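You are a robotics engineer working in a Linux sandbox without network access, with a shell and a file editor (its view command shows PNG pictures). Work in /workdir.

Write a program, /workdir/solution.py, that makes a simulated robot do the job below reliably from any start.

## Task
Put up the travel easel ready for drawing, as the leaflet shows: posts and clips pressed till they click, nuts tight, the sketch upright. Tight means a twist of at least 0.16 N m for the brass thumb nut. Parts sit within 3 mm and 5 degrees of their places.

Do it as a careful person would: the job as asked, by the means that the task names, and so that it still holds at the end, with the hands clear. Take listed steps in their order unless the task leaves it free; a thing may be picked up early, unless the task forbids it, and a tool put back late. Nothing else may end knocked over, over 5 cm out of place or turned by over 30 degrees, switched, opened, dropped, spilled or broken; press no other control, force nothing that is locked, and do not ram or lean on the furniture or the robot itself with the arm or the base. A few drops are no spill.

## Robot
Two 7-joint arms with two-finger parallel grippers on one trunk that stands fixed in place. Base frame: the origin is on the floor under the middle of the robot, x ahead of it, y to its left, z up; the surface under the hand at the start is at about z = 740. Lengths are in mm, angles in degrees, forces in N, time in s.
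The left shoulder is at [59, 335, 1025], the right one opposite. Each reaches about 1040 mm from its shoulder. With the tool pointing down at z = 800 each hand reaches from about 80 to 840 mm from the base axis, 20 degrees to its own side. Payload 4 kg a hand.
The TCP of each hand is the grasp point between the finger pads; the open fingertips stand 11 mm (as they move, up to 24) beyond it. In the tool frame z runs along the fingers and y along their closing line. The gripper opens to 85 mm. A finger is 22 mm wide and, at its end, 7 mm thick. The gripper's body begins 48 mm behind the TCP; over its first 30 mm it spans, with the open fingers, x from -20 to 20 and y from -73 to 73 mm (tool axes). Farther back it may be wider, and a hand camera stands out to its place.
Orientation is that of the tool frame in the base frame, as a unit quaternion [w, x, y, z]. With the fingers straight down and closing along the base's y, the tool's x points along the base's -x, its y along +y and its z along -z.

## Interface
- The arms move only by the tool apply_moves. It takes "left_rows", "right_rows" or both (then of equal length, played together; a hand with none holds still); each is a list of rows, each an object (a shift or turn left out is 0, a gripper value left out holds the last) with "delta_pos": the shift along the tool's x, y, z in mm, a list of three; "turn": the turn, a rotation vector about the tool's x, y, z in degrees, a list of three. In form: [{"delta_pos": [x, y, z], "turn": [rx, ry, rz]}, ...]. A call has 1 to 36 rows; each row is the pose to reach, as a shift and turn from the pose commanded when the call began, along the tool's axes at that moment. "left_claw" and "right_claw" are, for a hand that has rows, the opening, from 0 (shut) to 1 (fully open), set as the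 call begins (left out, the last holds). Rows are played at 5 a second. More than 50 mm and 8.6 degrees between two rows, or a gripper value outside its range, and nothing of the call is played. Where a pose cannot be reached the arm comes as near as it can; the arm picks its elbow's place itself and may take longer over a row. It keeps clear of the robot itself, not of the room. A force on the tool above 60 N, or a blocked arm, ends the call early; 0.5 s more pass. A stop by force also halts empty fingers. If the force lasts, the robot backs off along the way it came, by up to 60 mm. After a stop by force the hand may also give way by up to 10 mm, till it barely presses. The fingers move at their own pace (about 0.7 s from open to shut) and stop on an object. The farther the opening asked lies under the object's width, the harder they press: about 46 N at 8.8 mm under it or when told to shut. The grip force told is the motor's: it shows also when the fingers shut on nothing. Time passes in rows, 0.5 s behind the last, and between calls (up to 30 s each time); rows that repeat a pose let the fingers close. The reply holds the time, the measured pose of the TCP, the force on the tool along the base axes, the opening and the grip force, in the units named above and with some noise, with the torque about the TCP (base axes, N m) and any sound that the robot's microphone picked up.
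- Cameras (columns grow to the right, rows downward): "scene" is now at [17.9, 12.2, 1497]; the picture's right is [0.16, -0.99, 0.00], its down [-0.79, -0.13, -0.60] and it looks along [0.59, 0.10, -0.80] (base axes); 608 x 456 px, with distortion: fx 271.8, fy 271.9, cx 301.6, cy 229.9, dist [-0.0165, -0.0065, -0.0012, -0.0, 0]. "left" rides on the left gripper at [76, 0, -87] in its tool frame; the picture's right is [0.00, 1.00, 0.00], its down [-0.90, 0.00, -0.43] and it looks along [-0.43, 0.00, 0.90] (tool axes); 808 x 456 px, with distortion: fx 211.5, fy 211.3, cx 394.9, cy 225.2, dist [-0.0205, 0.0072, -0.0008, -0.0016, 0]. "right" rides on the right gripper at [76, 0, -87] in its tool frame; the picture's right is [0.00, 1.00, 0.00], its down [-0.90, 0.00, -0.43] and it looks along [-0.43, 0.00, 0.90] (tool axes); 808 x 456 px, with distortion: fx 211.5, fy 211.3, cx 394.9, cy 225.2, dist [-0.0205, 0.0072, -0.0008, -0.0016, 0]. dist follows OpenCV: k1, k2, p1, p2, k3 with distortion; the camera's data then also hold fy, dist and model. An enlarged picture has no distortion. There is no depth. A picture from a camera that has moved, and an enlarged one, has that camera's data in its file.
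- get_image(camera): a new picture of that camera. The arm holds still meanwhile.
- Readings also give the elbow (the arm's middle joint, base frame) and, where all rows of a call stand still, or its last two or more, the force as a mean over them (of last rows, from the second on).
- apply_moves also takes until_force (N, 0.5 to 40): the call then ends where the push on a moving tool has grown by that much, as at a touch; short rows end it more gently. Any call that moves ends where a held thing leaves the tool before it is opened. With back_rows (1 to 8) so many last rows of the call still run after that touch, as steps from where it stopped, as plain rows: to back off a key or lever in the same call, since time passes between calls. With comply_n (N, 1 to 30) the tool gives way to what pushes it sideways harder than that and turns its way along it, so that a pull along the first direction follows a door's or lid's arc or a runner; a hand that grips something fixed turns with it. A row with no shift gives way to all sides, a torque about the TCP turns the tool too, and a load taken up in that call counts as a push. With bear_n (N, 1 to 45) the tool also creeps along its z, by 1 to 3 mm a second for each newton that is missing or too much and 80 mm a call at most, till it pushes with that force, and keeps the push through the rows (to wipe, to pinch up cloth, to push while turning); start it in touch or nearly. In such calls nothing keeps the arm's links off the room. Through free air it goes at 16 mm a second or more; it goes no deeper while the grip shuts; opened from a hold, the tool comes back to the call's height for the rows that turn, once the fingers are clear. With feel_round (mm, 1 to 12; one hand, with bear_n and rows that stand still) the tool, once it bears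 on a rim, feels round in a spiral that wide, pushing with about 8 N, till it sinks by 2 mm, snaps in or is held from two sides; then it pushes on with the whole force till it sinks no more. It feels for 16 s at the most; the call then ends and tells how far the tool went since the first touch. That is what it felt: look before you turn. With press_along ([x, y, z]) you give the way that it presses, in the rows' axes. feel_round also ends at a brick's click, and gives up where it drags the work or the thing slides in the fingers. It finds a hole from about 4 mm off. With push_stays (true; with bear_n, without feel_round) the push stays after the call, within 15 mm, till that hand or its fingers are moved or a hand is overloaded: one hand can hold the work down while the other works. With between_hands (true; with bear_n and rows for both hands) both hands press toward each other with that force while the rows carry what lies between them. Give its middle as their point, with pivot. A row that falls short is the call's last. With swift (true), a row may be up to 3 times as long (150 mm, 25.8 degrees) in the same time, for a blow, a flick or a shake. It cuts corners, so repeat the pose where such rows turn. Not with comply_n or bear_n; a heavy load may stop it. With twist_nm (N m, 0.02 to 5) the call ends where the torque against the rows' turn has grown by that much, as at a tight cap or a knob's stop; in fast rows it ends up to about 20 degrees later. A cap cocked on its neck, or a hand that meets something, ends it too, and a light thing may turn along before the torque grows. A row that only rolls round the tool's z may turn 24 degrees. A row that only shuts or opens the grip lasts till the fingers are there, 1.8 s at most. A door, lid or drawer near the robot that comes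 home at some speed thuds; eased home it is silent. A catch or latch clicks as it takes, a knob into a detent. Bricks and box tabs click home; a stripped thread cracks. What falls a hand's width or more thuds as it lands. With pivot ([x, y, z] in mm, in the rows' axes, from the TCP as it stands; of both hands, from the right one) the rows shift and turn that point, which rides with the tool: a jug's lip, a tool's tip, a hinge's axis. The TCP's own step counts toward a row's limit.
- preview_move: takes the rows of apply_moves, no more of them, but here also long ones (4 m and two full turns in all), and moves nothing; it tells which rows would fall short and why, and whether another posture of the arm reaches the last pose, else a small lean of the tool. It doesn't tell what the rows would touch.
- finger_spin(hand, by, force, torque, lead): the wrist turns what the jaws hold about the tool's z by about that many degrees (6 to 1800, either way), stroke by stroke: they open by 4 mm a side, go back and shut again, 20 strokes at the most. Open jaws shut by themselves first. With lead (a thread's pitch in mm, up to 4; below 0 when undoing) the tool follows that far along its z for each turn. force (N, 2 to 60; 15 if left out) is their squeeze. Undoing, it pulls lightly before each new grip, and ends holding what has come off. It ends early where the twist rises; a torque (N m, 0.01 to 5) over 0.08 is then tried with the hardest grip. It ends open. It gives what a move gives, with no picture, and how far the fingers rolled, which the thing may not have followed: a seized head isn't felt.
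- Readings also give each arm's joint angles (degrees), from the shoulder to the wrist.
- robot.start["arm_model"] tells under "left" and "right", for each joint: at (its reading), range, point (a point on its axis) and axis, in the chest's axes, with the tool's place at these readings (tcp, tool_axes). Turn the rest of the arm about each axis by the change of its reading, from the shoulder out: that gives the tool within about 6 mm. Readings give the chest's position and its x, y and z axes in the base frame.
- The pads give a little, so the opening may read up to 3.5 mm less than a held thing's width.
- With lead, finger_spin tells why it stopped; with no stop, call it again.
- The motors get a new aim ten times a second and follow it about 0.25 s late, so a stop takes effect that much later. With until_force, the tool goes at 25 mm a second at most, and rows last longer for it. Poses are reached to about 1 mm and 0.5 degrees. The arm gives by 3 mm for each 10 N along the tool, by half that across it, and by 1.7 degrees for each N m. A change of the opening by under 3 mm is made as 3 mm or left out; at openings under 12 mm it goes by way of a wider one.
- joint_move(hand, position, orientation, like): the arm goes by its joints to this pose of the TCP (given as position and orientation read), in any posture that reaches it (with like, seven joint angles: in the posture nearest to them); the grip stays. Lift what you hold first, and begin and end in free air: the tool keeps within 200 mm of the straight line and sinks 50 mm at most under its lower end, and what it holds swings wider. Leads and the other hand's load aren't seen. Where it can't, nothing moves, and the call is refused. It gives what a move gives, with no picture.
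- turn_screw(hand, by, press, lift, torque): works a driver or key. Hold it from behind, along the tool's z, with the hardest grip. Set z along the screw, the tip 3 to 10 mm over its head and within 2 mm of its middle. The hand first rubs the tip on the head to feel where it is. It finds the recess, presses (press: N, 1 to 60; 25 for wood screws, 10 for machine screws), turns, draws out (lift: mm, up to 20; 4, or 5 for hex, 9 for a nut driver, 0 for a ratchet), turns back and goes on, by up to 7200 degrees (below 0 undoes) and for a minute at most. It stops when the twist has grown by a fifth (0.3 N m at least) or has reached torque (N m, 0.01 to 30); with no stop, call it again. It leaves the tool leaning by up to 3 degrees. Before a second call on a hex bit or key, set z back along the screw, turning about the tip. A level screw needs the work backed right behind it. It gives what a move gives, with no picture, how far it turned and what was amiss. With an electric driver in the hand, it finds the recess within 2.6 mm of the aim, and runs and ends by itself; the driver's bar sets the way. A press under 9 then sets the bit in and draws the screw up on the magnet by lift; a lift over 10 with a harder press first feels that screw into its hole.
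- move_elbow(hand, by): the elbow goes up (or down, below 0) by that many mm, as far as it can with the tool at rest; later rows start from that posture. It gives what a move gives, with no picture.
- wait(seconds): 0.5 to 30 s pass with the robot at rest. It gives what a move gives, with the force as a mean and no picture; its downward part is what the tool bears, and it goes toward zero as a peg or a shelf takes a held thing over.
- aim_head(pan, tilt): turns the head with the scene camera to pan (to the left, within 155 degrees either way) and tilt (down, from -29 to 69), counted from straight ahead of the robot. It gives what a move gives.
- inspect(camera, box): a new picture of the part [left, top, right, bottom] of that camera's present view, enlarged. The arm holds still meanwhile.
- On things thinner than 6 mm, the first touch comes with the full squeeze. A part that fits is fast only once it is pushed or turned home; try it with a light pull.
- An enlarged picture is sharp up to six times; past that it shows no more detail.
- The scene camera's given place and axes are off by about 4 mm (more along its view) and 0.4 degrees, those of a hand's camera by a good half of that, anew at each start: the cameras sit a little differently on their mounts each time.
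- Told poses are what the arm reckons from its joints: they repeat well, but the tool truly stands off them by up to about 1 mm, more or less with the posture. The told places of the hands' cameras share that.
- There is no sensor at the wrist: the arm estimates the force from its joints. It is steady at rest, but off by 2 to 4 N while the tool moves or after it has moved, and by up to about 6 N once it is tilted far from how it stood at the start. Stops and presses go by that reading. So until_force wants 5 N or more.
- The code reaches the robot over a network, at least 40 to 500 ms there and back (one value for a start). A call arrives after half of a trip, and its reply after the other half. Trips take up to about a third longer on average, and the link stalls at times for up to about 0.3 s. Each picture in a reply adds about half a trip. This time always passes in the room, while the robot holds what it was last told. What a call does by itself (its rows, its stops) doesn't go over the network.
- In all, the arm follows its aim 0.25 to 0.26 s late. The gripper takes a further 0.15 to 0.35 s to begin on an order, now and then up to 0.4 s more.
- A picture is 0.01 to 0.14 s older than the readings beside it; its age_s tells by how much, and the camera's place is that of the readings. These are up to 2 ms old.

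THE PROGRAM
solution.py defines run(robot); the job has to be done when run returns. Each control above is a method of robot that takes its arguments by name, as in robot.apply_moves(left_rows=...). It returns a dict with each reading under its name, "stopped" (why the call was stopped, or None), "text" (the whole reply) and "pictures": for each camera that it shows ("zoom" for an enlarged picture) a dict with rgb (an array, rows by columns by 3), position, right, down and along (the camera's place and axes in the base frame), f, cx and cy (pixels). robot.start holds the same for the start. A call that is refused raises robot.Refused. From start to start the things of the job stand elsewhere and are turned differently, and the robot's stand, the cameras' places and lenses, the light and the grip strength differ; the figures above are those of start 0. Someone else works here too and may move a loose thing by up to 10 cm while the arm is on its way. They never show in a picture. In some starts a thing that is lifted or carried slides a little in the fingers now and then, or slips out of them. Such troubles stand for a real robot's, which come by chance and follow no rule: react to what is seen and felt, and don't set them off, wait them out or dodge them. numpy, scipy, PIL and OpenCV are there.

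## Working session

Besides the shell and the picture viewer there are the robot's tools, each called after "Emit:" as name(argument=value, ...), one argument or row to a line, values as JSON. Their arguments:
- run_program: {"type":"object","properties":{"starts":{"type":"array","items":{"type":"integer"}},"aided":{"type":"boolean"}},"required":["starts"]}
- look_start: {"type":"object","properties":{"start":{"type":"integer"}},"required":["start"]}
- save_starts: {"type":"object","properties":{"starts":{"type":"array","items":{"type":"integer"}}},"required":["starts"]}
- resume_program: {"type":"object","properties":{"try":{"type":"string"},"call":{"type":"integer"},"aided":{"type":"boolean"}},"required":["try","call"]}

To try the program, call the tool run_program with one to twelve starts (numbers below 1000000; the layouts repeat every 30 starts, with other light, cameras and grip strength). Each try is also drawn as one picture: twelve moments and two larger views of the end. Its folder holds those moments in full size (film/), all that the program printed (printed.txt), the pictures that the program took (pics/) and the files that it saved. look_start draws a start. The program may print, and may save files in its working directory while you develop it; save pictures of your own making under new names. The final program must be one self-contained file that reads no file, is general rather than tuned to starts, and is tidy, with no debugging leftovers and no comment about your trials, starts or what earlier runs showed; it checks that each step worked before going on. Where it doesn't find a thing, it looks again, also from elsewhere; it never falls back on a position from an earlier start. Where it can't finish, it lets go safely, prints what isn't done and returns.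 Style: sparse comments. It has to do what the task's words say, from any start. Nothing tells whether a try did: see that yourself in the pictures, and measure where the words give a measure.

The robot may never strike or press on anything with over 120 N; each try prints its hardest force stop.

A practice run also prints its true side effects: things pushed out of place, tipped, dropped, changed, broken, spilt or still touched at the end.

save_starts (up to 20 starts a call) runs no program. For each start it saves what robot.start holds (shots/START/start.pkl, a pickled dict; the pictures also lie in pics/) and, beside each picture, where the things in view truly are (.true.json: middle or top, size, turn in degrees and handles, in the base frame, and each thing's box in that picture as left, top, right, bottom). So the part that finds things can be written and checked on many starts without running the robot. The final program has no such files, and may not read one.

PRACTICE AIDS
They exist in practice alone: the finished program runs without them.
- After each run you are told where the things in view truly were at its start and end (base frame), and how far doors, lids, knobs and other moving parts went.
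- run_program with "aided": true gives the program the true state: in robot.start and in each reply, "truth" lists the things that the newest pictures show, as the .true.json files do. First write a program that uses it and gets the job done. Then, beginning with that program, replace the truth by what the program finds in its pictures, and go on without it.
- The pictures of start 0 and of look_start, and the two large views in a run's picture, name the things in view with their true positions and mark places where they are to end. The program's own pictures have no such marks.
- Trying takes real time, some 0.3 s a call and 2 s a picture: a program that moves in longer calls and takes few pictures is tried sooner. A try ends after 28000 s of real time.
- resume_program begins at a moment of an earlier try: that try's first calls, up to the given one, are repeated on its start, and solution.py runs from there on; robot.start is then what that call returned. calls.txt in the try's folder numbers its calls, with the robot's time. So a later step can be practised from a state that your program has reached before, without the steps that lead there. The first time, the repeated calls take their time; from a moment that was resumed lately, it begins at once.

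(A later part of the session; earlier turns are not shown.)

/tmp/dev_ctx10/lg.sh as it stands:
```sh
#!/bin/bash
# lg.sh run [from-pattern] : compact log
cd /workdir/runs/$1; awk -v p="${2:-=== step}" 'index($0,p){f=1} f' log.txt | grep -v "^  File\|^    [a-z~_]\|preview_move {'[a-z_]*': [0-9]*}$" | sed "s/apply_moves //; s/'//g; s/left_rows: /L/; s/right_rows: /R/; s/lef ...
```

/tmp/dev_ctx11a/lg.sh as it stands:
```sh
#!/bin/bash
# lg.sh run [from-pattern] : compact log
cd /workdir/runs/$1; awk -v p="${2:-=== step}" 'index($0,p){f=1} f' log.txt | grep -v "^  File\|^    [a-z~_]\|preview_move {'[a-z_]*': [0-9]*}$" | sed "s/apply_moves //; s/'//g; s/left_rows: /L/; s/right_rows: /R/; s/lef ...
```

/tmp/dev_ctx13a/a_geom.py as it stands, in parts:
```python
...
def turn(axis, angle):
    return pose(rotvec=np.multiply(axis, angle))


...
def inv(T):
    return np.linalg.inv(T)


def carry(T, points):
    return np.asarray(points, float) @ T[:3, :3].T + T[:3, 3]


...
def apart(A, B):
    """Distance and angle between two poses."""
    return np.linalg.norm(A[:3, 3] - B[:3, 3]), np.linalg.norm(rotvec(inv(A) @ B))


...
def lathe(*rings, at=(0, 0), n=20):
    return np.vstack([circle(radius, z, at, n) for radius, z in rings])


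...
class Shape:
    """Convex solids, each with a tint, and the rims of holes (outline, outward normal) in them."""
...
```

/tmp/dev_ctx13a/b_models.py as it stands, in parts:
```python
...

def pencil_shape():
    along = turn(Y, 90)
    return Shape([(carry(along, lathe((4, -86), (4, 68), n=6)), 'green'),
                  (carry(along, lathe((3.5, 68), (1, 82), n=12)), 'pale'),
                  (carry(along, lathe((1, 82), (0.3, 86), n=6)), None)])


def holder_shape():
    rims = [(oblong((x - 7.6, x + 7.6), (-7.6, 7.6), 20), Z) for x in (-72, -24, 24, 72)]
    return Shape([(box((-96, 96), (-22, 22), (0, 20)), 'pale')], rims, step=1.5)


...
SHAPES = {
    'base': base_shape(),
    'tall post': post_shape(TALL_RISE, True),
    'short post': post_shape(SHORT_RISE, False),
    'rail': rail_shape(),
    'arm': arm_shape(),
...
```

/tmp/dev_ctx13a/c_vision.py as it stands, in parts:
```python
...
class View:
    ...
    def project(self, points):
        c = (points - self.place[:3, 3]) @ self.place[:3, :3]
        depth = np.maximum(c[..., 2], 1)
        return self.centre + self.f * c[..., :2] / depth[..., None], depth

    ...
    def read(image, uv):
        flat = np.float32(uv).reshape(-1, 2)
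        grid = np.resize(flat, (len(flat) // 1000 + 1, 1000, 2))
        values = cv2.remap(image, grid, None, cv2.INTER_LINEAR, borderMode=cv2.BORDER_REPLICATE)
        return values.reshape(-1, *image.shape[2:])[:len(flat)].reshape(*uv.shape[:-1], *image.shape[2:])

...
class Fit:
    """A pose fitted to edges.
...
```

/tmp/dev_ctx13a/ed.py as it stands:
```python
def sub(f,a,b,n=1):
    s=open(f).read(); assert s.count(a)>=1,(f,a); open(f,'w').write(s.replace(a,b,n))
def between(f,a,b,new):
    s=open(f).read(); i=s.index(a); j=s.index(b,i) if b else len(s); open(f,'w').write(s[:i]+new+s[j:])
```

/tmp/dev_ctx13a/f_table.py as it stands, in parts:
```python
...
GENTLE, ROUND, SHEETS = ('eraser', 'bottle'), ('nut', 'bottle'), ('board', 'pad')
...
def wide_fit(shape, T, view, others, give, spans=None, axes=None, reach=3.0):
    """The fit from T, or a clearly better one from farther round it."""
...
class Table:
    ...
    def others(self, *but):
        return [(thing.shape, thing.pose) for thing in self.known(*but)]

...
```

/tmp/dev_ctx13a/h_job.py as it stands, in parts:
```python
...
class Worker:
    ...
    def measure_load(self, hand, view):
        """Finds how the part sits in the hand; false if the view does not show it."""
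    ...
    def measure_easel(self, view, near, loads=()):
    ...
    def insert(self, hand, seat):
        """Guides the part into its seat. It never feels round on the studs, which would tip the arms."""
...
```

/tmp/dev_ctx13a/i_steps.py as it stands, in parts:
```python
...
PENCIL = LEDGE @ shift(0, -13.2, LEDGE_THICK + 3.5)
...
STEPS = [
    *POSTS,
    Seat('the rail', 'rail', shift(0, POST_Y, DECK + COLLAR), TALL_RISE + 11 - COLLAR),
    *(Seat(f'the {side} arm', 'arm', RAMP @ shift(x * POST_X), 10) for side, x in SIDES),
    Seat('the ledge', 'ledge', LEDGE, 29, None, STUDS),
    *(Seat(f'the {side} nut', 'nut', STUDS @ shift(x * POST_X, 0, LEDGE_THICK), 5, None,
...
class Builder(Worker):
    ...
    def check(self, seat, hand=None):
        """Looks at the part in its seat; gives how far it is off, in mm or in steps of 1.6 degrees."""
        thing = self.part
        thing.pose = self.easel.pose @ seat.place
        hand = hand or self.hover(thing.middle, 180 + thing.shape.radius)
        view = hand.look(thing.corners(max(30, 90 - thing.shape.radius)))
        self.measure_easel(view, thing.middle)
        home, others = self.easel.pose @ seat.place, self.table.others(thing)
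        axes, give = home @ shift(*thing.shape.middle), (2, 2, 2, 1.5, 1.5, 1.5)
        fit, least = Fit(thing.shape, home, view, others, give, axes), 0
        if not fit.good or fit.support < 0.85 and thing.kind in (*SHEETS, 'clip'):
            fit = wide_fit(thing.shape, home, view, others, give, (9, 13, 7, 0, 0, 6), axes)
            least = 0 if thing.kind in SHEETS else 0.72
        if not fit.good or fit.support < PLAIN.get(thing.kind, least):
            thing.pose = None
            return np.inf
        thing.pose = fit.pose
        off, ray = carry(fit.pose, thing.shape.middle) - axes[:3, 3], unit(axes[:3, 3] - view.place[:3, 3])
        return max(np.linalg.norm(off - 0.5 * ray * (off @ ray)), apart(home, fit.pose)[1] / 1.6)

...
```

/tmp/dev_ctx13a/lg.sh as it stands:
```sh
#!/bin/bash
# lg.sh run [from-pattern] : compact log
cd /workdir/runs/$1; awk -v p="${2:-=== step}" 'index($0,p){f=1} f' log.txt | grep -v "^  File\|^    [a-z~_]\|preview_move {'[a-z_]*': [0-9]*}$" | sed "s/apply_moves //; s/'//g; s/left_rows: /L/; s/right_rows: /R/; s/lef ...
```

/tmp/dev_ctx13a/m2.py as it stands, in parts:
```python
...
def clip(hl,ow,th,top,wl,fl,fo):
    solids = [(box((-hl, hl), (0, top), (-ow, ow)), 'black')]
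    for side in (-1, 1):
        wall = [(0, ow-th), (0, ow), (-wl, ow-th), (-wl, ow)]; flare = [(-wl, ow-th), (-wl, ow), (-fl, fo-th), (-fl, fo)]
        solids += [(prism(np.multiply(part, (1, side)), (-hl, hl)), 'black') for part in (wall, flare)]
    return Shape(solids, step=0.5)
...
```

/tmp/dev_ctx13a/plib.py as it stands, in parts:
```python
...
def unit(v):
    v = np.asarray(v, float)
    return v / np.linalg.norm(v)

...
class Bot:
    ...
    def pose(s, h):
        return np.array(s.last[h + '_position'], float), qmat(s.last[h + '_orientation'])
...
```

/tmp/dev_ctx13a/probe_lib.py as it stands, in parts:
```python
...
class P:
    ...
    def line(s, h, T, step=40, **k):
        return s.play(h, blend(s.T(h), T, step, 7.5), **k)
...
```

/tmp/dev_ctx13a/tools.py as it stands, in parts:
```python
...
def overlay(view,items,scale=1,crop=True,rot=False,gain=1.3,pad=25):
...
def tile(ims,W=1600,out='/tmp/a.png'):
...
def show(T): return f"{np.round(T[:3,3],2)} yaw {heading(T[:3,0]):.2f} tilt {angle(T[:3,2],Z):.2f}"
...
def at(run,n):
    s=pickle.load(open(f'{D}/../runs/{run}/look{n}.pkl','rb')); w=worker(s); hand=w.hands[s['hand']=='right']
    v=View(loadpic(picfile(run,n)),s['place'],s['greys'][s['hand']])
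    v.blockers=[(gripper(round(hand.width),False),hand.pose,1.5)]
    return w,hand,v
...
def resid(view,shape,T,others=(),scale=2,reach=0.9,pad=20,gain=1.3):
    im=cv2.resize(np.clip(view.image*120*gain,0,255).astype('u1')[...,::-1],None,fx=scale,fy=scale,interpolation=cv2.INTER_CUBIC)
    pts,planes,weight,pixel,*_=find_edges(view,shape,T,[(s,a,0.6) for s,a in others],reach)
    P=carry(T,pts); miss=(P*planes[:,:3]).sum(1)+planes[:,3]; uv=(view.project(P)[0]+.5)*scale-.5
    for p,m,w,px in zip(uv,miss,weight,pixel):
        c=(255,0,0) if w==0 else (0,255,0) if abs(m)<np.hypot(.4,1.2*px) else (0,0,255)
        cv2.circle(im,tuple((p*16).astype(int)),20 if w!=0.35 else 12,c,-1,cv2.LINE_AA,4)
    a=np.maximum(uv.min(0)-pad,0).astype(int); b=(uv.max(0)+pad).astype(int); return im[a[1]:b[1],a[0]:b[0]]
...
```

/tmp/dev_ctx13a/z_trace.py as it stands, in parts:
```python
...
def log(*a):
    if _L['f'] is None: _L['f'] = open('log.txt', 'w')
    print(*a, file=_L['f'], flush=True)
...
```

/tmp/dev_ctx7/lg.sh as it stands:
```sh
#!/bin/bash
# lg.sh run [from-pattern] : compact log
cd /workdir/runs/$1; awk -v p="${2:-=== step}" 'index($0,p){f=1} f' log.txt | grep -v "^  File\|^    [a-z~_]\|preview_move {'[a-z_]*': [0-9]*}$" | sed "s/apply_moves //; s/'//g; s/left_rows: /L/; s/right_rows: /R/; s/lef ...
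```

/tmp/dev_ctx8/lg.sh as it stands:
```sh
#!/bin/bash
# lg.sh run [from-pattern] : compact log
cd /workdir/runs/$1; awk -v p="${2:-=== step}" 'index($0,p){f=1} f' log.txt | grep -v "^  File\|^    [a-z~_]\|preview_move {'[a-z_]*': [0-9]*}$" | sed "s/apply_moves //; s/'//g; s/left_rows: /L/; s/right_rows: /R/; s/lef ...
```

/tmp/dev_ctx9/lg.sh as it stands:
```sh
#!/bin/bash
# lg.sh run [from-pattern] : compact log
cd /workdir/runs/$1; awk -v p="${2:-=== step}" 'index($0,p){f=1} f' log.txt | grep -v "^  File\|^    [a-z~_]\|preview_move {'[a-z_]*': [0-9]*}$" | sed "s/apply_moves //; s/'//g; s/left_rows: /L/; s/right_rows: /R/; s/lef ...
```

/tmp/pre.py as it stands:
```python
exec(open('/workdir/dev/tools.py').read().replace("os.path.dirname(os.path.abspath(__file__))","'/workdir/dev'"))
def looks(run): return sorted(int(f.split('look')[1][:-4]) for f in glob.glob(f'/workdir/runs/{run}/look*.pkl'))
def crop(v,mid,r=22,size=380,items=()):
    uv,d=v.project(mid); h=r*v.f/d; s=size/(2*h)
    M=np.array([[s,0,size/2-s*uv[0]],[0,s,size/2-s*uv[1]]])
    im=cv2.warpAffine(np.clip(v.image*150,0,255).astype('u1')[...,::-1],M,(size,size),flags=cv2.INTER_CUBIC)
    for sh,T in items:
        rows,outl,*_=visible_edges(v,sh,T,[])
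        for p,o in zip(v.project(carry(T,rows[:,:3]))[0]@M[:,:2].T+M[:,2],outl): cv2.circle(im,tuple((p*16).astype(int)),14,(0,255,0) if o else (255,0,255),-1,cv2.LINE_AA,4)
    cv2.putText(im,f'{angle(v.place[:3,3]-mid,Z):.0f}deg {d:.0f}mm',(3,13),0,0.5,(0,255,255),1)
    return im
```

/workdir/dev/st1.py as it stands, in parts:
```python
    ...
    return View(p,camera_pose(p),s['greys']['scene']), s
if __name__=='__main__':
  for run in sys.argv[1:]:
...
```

```bash
cd /workdir/dev; cat > /tmp/t179.py <<'EOF'
exec(open('/tmp/pre.py').read())
run='032_start179'
print([n for n in looks(run) if n>500])
ims=[]
w,hand,v=at(run,521)
t=hand.thing
ims.append(overlay(v,[(t.shape,hand.pose@hand.held)],2,crop=False))
w.measure_load(hand,v); print(show(hand.held))
ims.append(overlay(v,[(t.shape,hand.pose@hand.held)],2,crop=False))
w,hand,v=at(run,527)
ims.append(overlay(v,[(SHAPES['pencil'],w.easel.pose@PENCIL)],2,crop=False))
tile([i[250:750] for i in ims],1620)
EOF
python /tmp/t179.py
```

```text
[503, 508, 514, 521, 523, 527]
[-5.28  0.01 22.75] yaw 0.01 tilt 179.81
```

View /tmp/a.png

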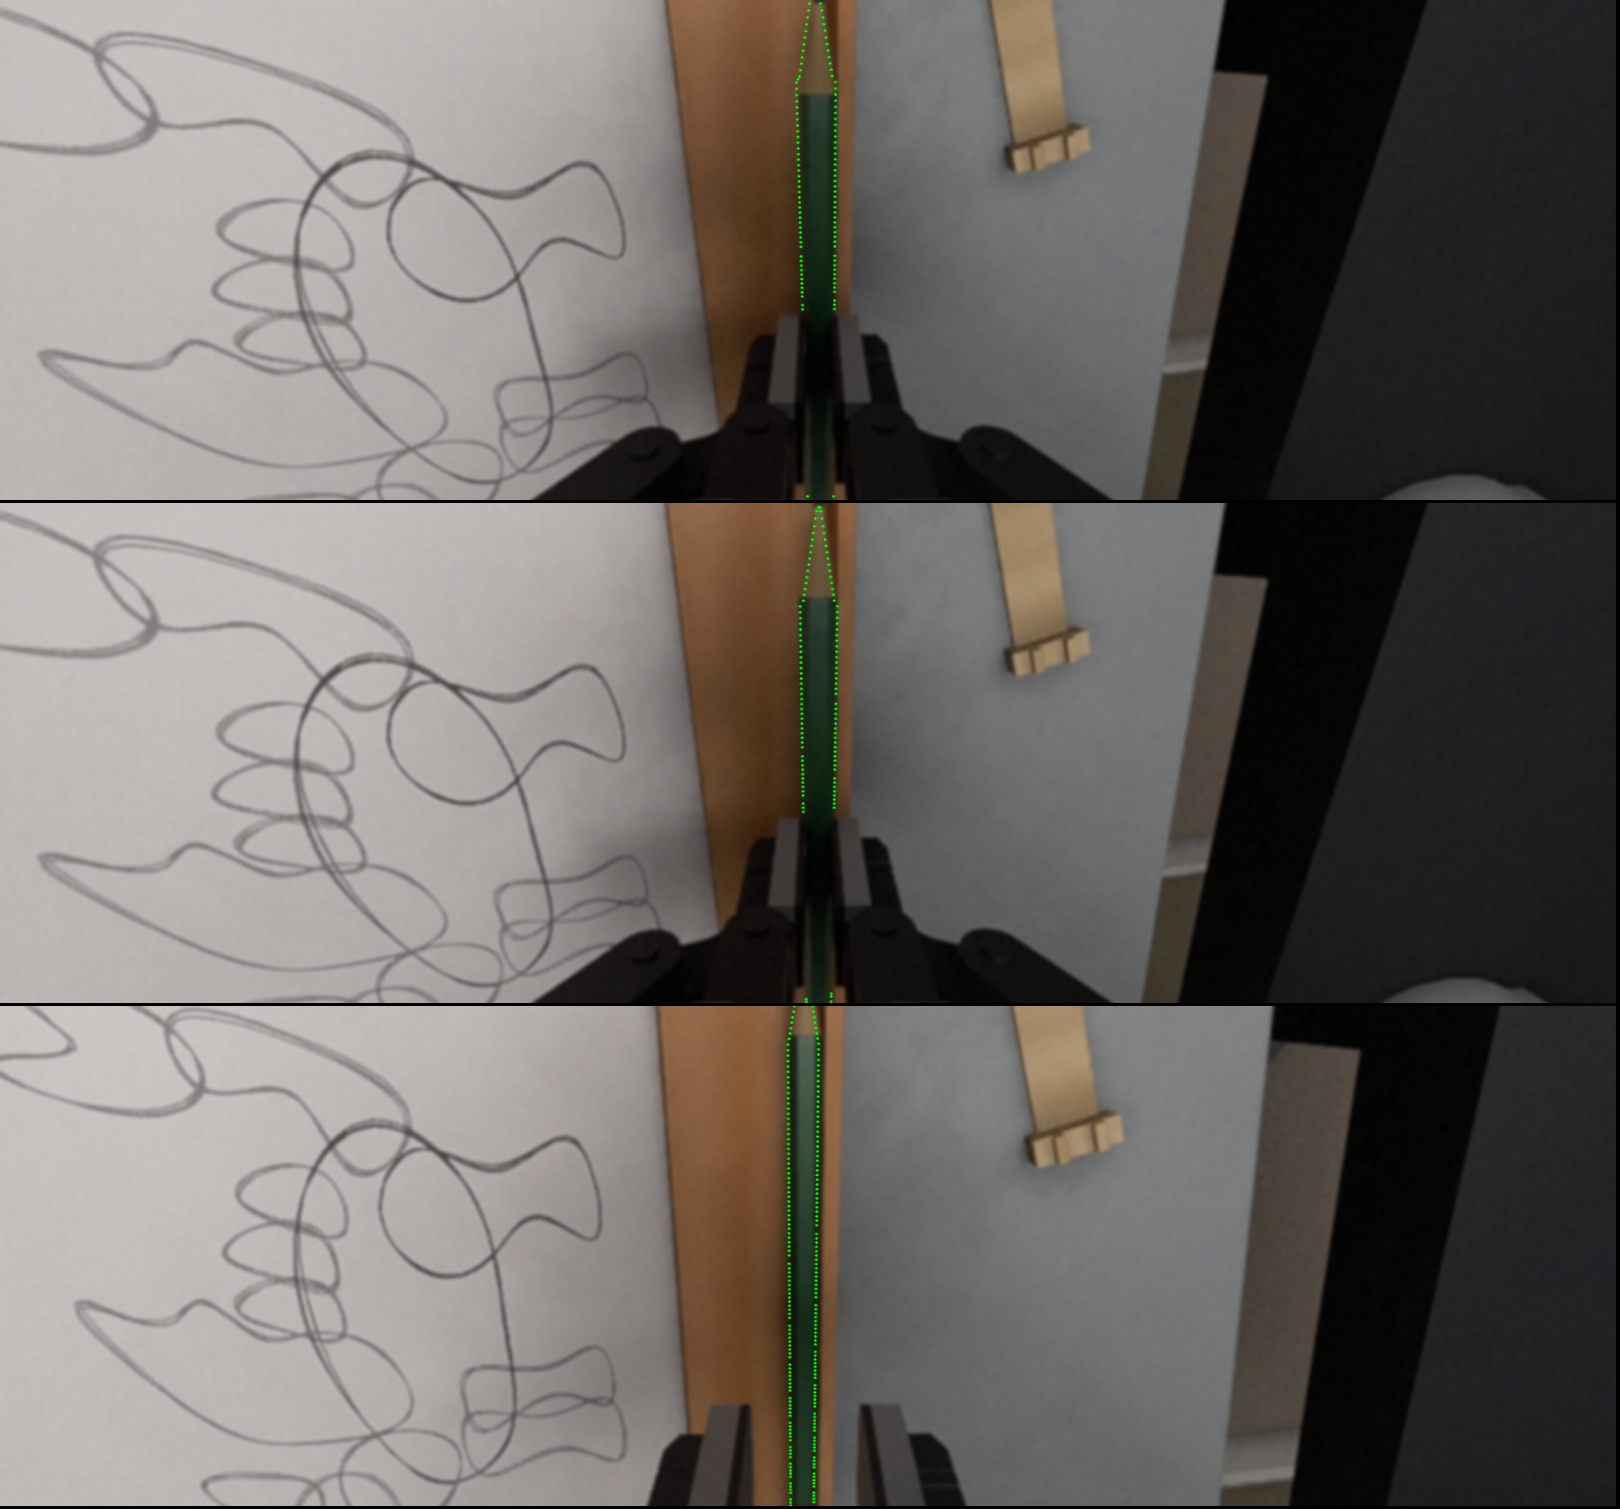

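```bash
cd /workdir/dev; cat > /tmp/tp.py <<'EOF'
exec(open('/tmp/pre.py').read())
def rect(v,T,xr=(-95,95),yr=(-9,9),s=8,z=0):
    xs=np.arange(*xr,1/s); ys=np.arange(*yr,1/s)
    eye=carry(inv(T),v.place[:3,3]); n=unit(eye*[0,1,1]); side=np.cross(n,X)
    P=xs[None,:,None]*X+ys[:,None,None]*side+z*n
    im=np.clip(v.read(v.image,v.project(carry(T,P))[0])*170,0,255).astype('u1')[...,::-1].copy()
    for x in range(-90,91,10): cv2.line(im,(int((x-xr[0])*s),0),(int((x-xr[0])*s),10),(0,0,255),1)
    for x in (-86,68,82,86): cv2.line(im,(int((x-xr[0])*s),im.shape[0]-25),(int((x-xr[0])*s),im.shape[0]),(0,255,0),1)
    cv2.putText(im,f'eye {eye.round()}',(500,13),0,0.5,(0,255,255),1)
    return im
if __name__=='__main__':
    ims=[]
    for s in range(178,187):
        run=f'032_start{s}'
        n=looks(run)[-1]
        w,hand,v=at(run,n)
        ims.append(rect(v,w.easel.pose@PENCIL,z=3))
    tile(ims,1530)
EOF
python /tmp/tp.py
```

```text
(no output)
```

View /tmp/a.png

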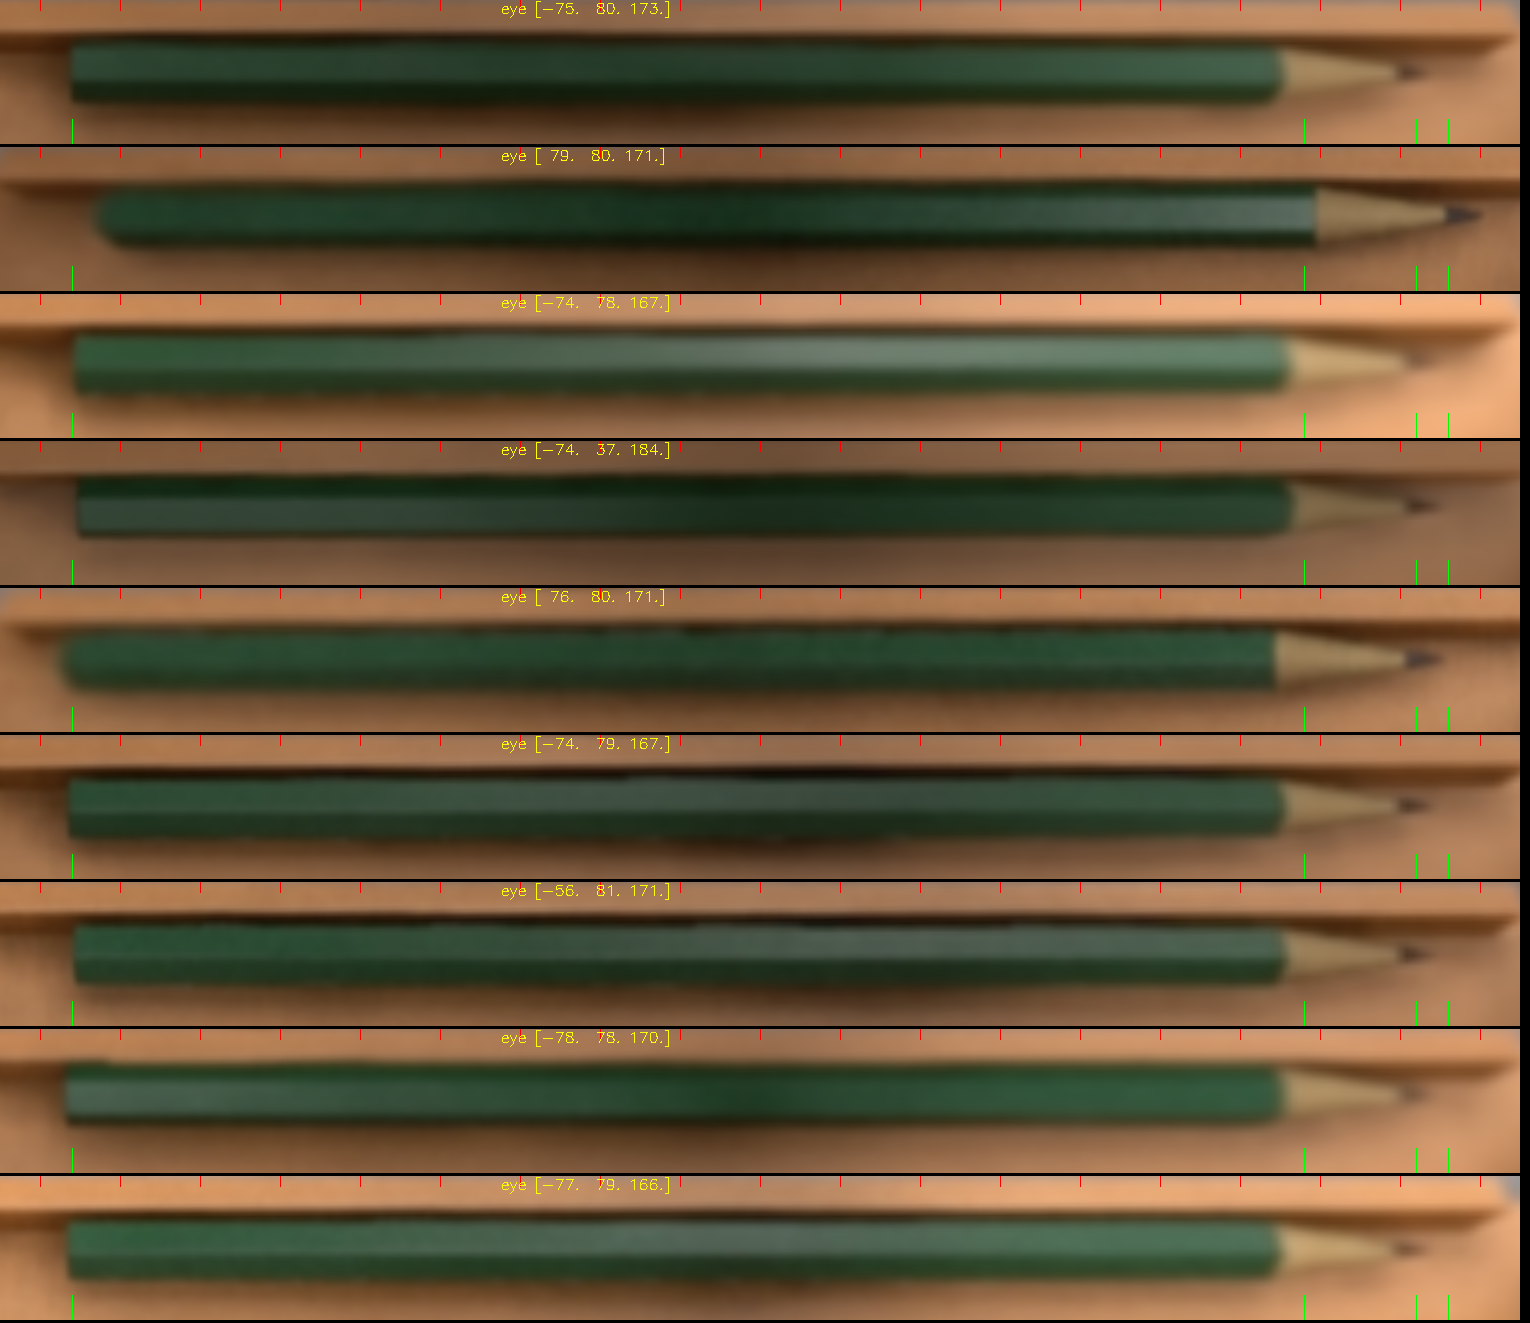

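```bash
cd /workdir/dev; sed -n '/^def lathe/,$p' a_geom.py
```

```text
def lathe(*rings, at=(0, 0), n=20):
    return np.vstack([circle(radius, z, at, n) for radius, z in rings])


def prism(outline, x):
    """An outline in y and z, drawn out along x."""
    return np.array([(u, y, z) for u in x for y, z in outline], float)


class Shape:
    """Convex solids, each with a tint, and the rims of holes (outline, outward normal) in them."""

    def __init__(self, solids, rims=(), step=1.2):
        self.solids = [np.asarray(corners, float) for corners, _ in solids]
        self.tints = [tint for _, tint in solids]
        self.corners = np.vstack(self.solids)
        self.size = np.ptp(self.corners, axis=0)
        self.middle = self.corners.min(0) + self.size / 2
        self.radius = np.linalg.norm(self.corners - self.middle, axis=1).max()
        self.hulls = [ConvexHull(corners) for corners in self.solids]
        self.faces = [h.equations[np.unique(h.equations.round(3) + 0.0, axis=0, return_index=True)[1]]
                      for h in self.hulls]
        self.planes = np.vstack(self.faces)
        self.first = np.cumsum([0] + [len(f) for f in self.faces[:-1]])
        self.rims, self.step = rims, step

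    @staticmethod
    def union(members):
        solids = [(carry(T, corners), tint) for shape, T in members
                  for corners, tint in zip(shape.solids, shape.tints)]
        rims = [(carry(T, outline), T[:3, :3] @ normal) for shape, T in members for outline, normal in shape.rims]
        return Shape(solids, rims, 1.5)

    def depth(self, points):
        """How far outside the shape the points lie, at least; below 0 they are inside."""
        return np.min([(faces[:, :3] @ points.T + faces[:, 3:]).max(0) for faces in self.faces], 0)

    def hides(self, eye, points, swell=-0.15):
        a = points @ self.planes[:, :3].T + self.planes[:, 3] - swell
        b = self.planes[:, :3] @ eye + self.planes[:, 3] - swell
        t = a / np.where(a == b, 1e-9, a - b)
        enter = np.where(a > 0, np.where(b < 0, t, 9), 0)
        leave = np.where(b > 0, np.where(a < 0, t, -9), 1)
        return (np.maximum.reduceat(enter, self.first, axis=1)
                < np.minimum.reduceat(leave, self.first, axis=1)).any(1)

    def edges(self):
        """Rows of point, direction, the normals of the two faces, and the solid (-1: a rim)."""
        lines = []
        for k, hull in enumerate(self.hulls):
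            normals = hull.equations[:, :3]
            for i, neighbours in enumerate(hull.neighbors):
                for c, j in enumerate(neighbours):
                    if j > i and normals[i] @ normals[j] < 0.9999:
                        a, b = hull.points[np.delete(hull.simplices[i], c)]
                        lines.append((a, b, normals[i], normals[j], k))
        for outline, normal in self.rims:
            for a, b in zip(outline, np.roll(outline, 1, 0)):
                lines.append((a, b, normal, unit(outline.mean(0) - (a + b) / 2), -1))
        rows = []
        for a, b, n1, n2, k in lines:
            n = max(1, round(np.linalg.norm(b - a) / self.step))
            rows += [[*(a + (b - a) * t), *unit(b - a), *n1, *n2, k] for t in (np.arange(n) + 0.5) / n]
        rows = np.array(rows)
        across = unit(rows[:, 6:9] - rows[:, 9:12]) * 0.5
        buried = np.minimum(self.depth(rows[:, :3] + across), self.depth(rows[:, :3] - across)) < -0.02
        return rows[~buried | (rows[:, 12] < 0)]

    @functools.cache
    def skin(self, spacing):
        """Rows of point, normal and solid, spread over the outer surface."""
        rows = []
        for k, hull in enumerate(self.hulls):
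            for triangle, plane in zip(hull.points[hull.simplices], hull.equations):
                apex = np.argmin(np.linalg.norm(np.roll(triangle, 1, 0) - np.roll(triangle, 2, 0), axis=1))
                a, b, c = np.roll(triangle, -apex, 0)
                for t in np.linspace(0, 1, int(np.linalg.norm(b - a) / spacing * 1.5) + 2):
                    line = np.linspace(a + t * (b - a), a + t * (c - a),
                                       int(t * np.linalg.norm(c - b) / spacing * 1.5) + 2)
                    rows.append(np.c_[line, np.tile([*plane[:3], k], (len(line), 1))])
        rows = np.vstack(rows)
        rows = rows[self.depth(rows[:, :3] + 0.1 * rows[:, 3:6]) > 0]
        cell = np.c_[np.round(rows[:, :3] / spacing), np.round(rows[:, 3:6])] + 0.0
        return rows[np.unique(cell, axis=0, return_index=True)[1]]

    def rests(self):
        """The poses in which the shape can lie on a level top, with its middle over the origin."""
        centre = np.average([(s.min(0) + s.max(0)) / 2 for s in self.solids], 0,
                            [h.volume for h in self.hulls])
        hull, rests = ConvexHull(self.corners), []
        for plane in sorted(hull.equations, key=lambda plane: -np.abs(plane[:3]).max().round(4)):
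            if any(angle(-T[2, :3], plane[:3]) < 20 for T in rests):
                continue
            T = pose(rotvec=swing(plane[:3], -Z) if plane[2] < 0.9999 else 180 * X)
            points = carry(T, self.corners)
            foot = points[points[:, 2] < points[:, 2].min() + 0.05, :2]
            rim = ConvexHull(foot, qhull_options='QJ').equations
            weight = carry(T, centre)
            if -(rim[:, :2] @ weight[:2] + rim[:, 2]).max() > 0.03 * (weight[2] - points[:, 2].min()):
                rests.append(moved(T, -np.r_[carry(T, self.middle)[:2], points[:, 2].min()]))
        return rests


def gap(shape, T, cloud):
    """The least distance, up to 40 mm, from a shape at T to a cloud of points."""
    points = T[:3, :3].T @ cloud.T - (T[:3, 3] @ T[:3, :3])[:, None]
    near = (np.abs(points - shape.middle[:, None]) < shape.size[:, None] / 2 + 40).all(0)
    return shape.depth(points[:, near].T).min(initial=40)


def headroom(shape, T):
    """How far the shape's lowest corner stands over the table."""
    return (T[..., 2, :3] @ shape.corners.T).min(-1) + T[..., 2, 3] - TABLE
```

```bash
cd /workdir/dev; grep -n -A3 "^def unit" a_geom.py; cat > /tmp/e2.py <<'EOF'
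import sys; sys.path.insert(0,'/workdir/dev')
from ed import *
between('b_models.py',"def pencil_shape():","def holder_shape","""def pencil_shape():
    along = turn(Y, 90)
    barrel = carry(along, lathe((4, -86), (4, 65), n=6))
    ends = [np.array([a, b]) for ring in barrel.reshape(2, 6, 3) for a, b in zip(ring, np.roll(ring, 1, 0))]
    return Shape([(barrel, 'green'), (carry(along, lathe((3.6, 65), (1.1, 81.3), n=12)), 'pale'),
                  (carry(along, lathe((1.1, 81.3), (0.3, 85.8), n=6)), None)],
                 [(end, unit(end.mean(0) * (0, 1, 1))) for end in ends])


""")
sub('i_steps.py',"thing.kind in (*SHEETS, 'clip'):","thing.kind in (*SHEETS, 'clip', 'pencil'):")
EOF
python /tmp/e2.py; cat > /tmp/tp2.py <<'EOF'
exec(open('/tmp/pre.py').read())
import re
runs=sorted(glob.glob('/workdir/runs/03[12]_start*'))
for r in runs:
    run=os.path.basename(r); out=[]
    txt=open(r+'/log.txt').read()
    if 'check the pencil' not in txt: continue
    for n in looks(run)[-4:]:
        w,hand,v=at(run,n)
        pen=[t for t in w.table.things if t.kind=='pencil'][0]
        if hand.thing is pen:
            h0=hand.held[:3,3].copy()
            fit = wide_fit(pen.shape, hand.pose @ hand.held, v, w.table.others(), (1.2, 0.4, 1.2, 0.4, 0.8, 0.4), (9, 0, 9, 0, 15, 0), hand.pose)
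            out.append(f'held {h0[[0,2]].round(1)}->{(inv(hand.pose)@fit.pose)[[0,2],3].round(1)} {fit.support:.2f}')
        elif n==looks(run)[-1]:
            w.part=pen; hand.look=lambda p:v
            seat=STEPS[-1]; 
            F=[]
            off=w.check(seat,hand); 
            f=Fit(pen.shape,pen.pose,v,w.table.others(pen),(2,2,2,1.5,1.5,1.5))
            out.append(f'check {off:.1f} {carry(inv(w.easel.pose@seat.place),pen.middle).round(1)} {f.support:.2f}')
    print(run,' | '.join(out))
EOF
python /tmp/tp2.py
```

```text
29:def unit(v):
30-    v = np.asarray(v, float)
31-    return v / (np.linalg.norm(v, axis=-1, keepdims=True) + 1e-12)
32-
031_start169 held [-0.6 19.6]->[ 0.2 19.1] 0.98 | check 0.8 [0.7 0.4 0.2] 0.94
031_start171 held [-0.1 19. ]->[-0.2 18.6] 0.95 | check 0.2 [-0.   0.1  0.2] 0.94
031_start172 held [-0.7 18.8]->[-0.9 18.5] 0.97 | held [-0.2 22.8]->[-1.  18.1] 0.98 | check 0.5 [0.  0.4 0.7] 0.95
031_start173 held [19.2 18.3]->[22.  19.5] 0.98 | check 1.2 [ 1.1  0.2 -0. ] 0.97
031_start175 held [-0.7 18.7]->[-0.3 17.8] 0.99 | check 0.5 [0.  0.5 0.2] 0.99
031_start176 held [ 0.2 18.9]->[-0.1 18.9] 0.92 | check 3.3 [-2.9 -0.4 -1.7] 0.98
031_start177 held [ 0.2 18.9]->[-0.  18.8] 0.96 | held [ 0.8 23. ]->[ 1.3 22.5] 0.96 | check 0.8 [0.5 0.4 0.4] 0.94
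032_start178 held [ 0.3 19. ]->[ 0.  18.7] 1.00 | check 0.3 [-0.1  0.3  0.1] 0.92
032_start179 held [-0.8 19. ]->[-0.5 18.8] 0.98 | held [-5.3 22.8]->[-1.4 24.8] 0.90 | check 4.3 [4.6 0.1 0.4] 0.92
032_start180 held [ 0.2 18.4]->[ 0.7 18.4] 0.97 | check 0.4 [0.1 0.3 0.2] 0.96
032_start181 held [-0.2 18.1]->[-0.5 17.5] 1.00 | check 0.6 [ 0.1 -0.4  0.4] 0.99
032_start182 held [-0.2 18.3]->[-0.1 18.1] 1.00 | check 0.9 [-0.8  0.3  0.3] 0.91
032_start183 held [-0.3 18.6]->[-0.5 17.9] 0.98 | check 0.7 [-0.8  0.4  0. ] 0.98
032_start184 held [19.6 19.5]->[19. 19.] 0.94 | check 1.0 [-1.2  0.4  0.2] 0.95
032_start185 held [ 0.2 19.1]->[ 0.6 18.5] 0.97 | check 0.9 [-1.1 -0.2  0.7] 0.83
032_start186 held [-1.  18.8]->[-1.5 19.2] 0.95 | check 1.9 [ 2.   0.1 -0.3] 0.95
```

```bash
cd /workdir/dev; cat > /tmp/tp3.py <<'EOF'
exec(open('/tmp/tp.py').read().split("if __name__")[0])
ims=[]
for run in ('031_start176','032_start186','031_start173'):
    n=looks(run)[-1]
    w,hand,v=at(run,n)
    pen=[t for t in w.table.things if t.kind=='pencil'][0]
    ims.append(rect(v,w.easel.pose@PENCIL,z=3))
    w.part=pen; hand.look=lambda p:v
    E0=w.easel.pose.copy()
    w.check(STEPS[-1],hand); print(apart(E0,w.easel.pose), (inv(E0)@w.easel.pose)[:3,3])
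    ims.append(rect(v,w.easel.pose@PENCIL,z=3))
    ims.append(rect(v,pen.pose,z=3))
tile(ims,1530)
EOF
python /tmp/tp3.py; ./lg.sh 031_start176 "=== step 16" 200 | tail -22
```

```text
(np.float64(1.205515575545203), np.float64(0.23701950926129917)) [ 1.18  0.13 -0.2 ]
(np.float64(2.6089575218876226), np.float64(0.10967940982996484)) [-2.55  0.28  0.47]
(np.float64(0.7167422044575904), np.float64(0.1081120205037199)) [-0.69  0.1  -0.16]
> aim right the pencil
> measure_load right 
     fits 0.75/0.59 0.79/0.60 0.77/0.55 0.58/0.60 0.69/0.64 0.80/0.60
     held [-1.2 -0.2 20.7] r[  -2.7 -164.2  -22.2]
> measure_easel   
     fits 0.85/0.71 0.80/0.70 0.96/0.73 0.58/0.69
     easel [407.9  34.9 740.1] r[ -0.   -0.  -89.7]
   #477 {R8, until_force: 7} t1265 p[318.4,41.1,851.7] F[0.5,0.3,0.3] w7.1 g37.1 j[52,41,-13,88,17,66,18]
     feel left -0.1
> let_go right
   #478 {R1, claw: 0.2} t1266 p[318.5,41.1,851.8] F[0.5,0.3,0.4] w17.1 g0.1 j[52,41,-13,88,17,66,18]
   #479 {R6} t1268 p[317.2,58.1,919.7] F[1.4,1.2,-0.1] w17.1 g0.1 j[53,38,-14,80,16,77,20]
> check the pencil right
> measure_easel  
     fits 0.93/0.77
     easel [408.   33.8 739.9] r[  0.    0.  -89.5]
     fits 0.93/0.77 0.66/0.69
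     check the pencil off 0.9 [-0.4  0.  -0.8  0.   0.6 -0.3] 0.66 0.69
> send_home right
   #482 {R21, claw: 1.0} t1274 p[422.8,-509.2,1017.2] F[0.7,0.4,2.2] w85.2 g0.1 j[-11,14,19,96,-3,70,33]
   #483 {R4, claw: 1.0} t1275 p[400.0,-570.2,1030.3] F[-0.3,0.8,1.1] w85.2 g0.0 j[-16,16,26,92,-7,74,34]
   #484 joint_move {hand: right, position: [400.0, -570.0, 1030.0], orientation: [-0.0, 1.0, -0.08, -0.0], like: [-35, 20, 0, 88, 0, 72, 26]} t1277 p[399.8,-569.8,1029.9] F[-1.0,2.6,0.8] w85.2 g0.1 j[
```

View /tmp/a.png

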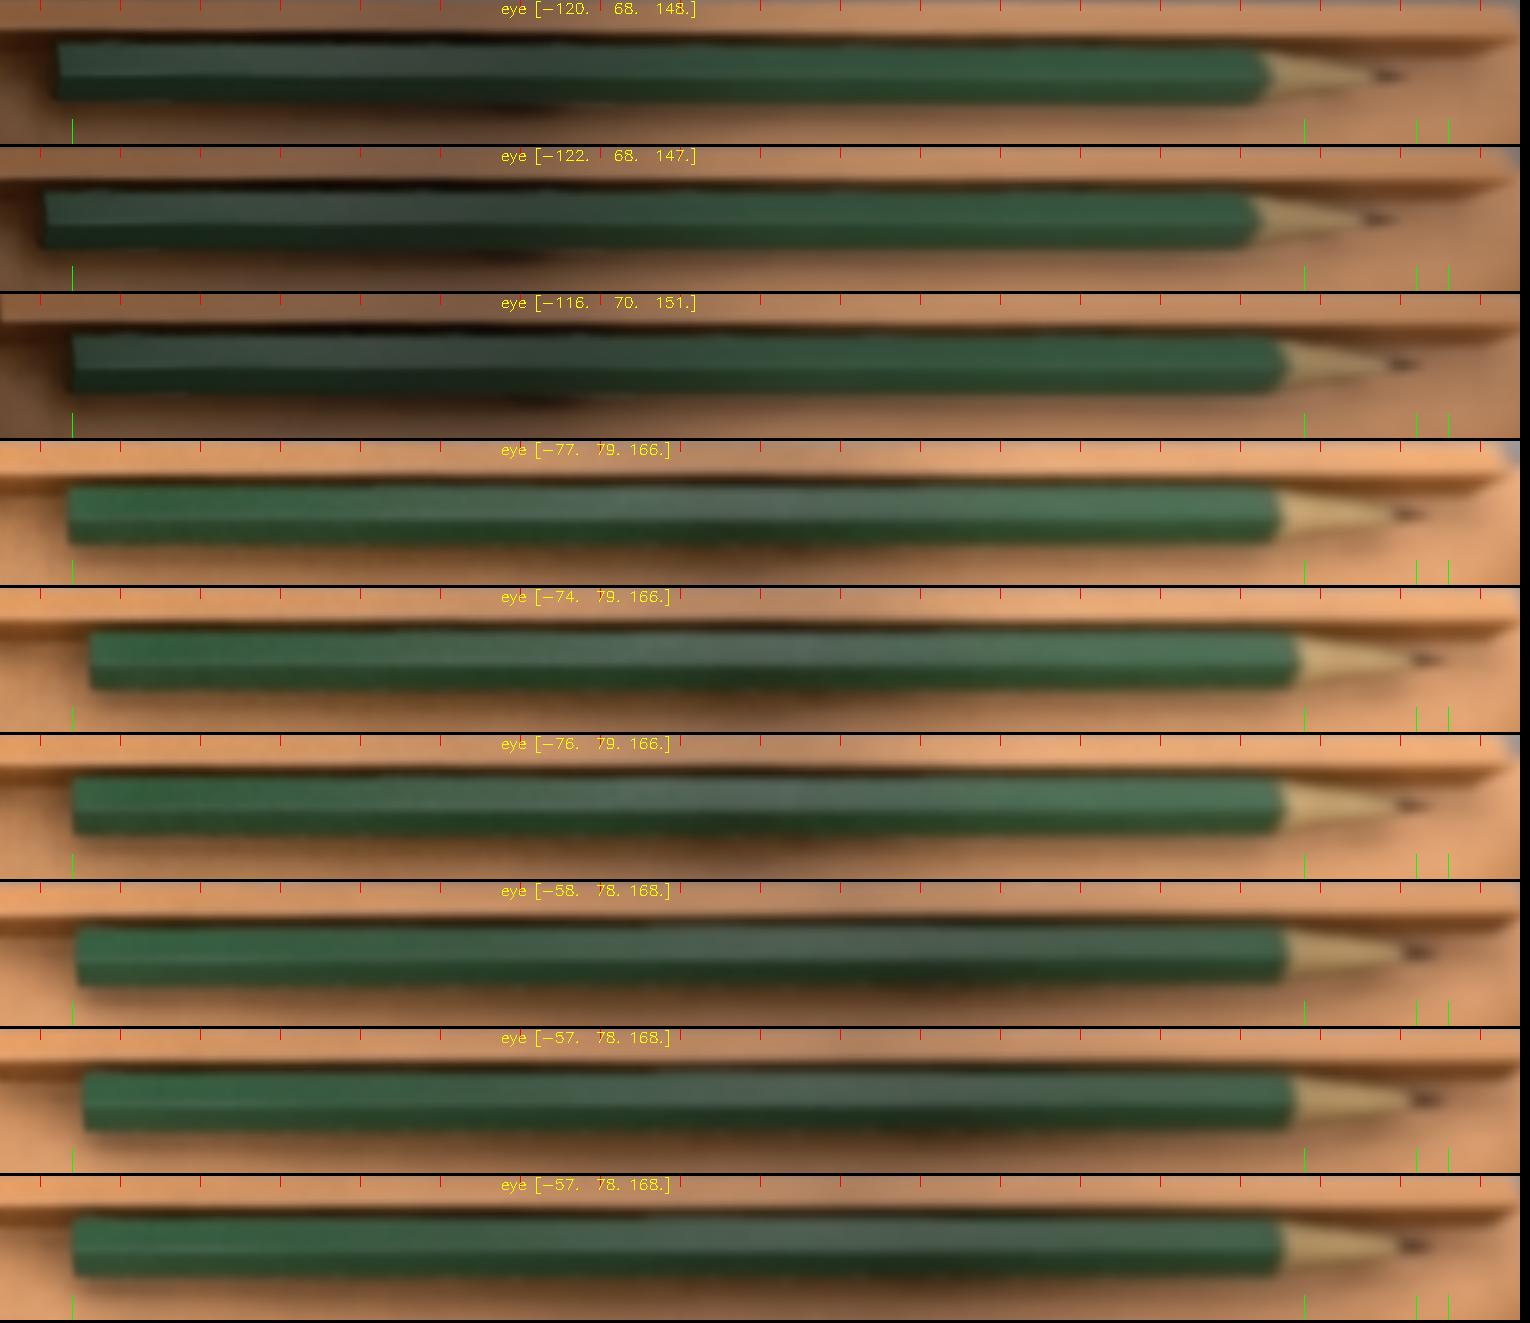

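```bash
cd /workdir/dev; cat > /tmp/tp4.py <<'EOF'
exec(open('/tmp/pre.py').read())
ims=[]
for run in ('032_start186','031_start176'):
  for n in looks(run)[-2:]:
    w,hand,v=at(run,n)
    E0=w.easel.pose.copy()
    pen=[t for t in w.table.things if t.kind=='pencil'][0]
    loads=[(pen.shape,hand.pose@hand.held)] if hand.thing else []
    w.measure_easel(v,(E0@PENCIL)[:3,3],loads)
    print(run,n,show(E0),show(w.easel.pose))
    ims.append(resid(v,w.easel.shape,w.easel.pose,w.table.others(w.easel)+loads,1,pad=900))
tile(ims,1630)
EOF
python /tmp/tp4.py; ./lg.sh 032_start186 "=== step 12" 200 | grep "easel \[\|step"
```

```text
032_start186 443 [470.17  82.39 739.84] yaw -93.35 tilt 0.06 [469.62  82.74 740.08] yaw -93.18 tilt 0.03
032_start186 447 [469.62  80.86 739.84] yaw -93.18 tilt 0.05 [470.05  83.39 740.29] yaw -93.17 tilt 0.07
031_start176 476 [408.13  33.64 740.33] yaw -89.56 tilt 0.10 [408.09  33.19 740.  ] yaw -89.51 tilt 0.00
031_start176 480 [407.91  34.95 740.09] yaw -89.70 tilt 0.02 [408.04  33.77 739.89] yaw -89.47 tilt 0.04
=== step 12 the left clip call 280 real 1132
     easel [476.9  79.2 739.9] r[  0.1  -0.  -95.5]
     easel [476.8  78.7 739.8] r[  0.   -0.1 -95.4]
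     easel [476.4  79.4 740. ] r[ -0.    0.  -95.5]
     easel [473.5  81.1 740.2] r[  0.1   0.  -94.3]
=== step 13 the right clip call 339 real 1254
     easel [473.6  80.8 740. ] r[ -0.    0.  -94.2]
     easel [474.5  80.6 739.9] r[  0.1  -0.2 -94.4]
     easel [474.1  81.1 739.9] r[  0.1  -0.  -94.3]
     easel [468.8  83.5 739.8] r[  0.1  -0.  -93.2]
=== step 14 the eraser call 398 real 1397
     easel [469.2  82.5 740.1] r[  0.    0.1 -93.3]
     easel [469.1  82.9 739.7] r[ -0.   -0.  -93.2]
=== step 15 the bottle call 414 real 1423
     easel [470.5  82.5 740.4] r[  0.1   0.  -93.5]
     easel [470.2  82.4 739.8] r[ -0.   -0.1 -93.4]
=== step 16 the pencil call 433 real 1452
     easel [469.6  80.9 739.8] r[  0.    0.  -93.2]
     easel [470.1  83.4 740.3] r[  0.   -0.1 -93.2]
```

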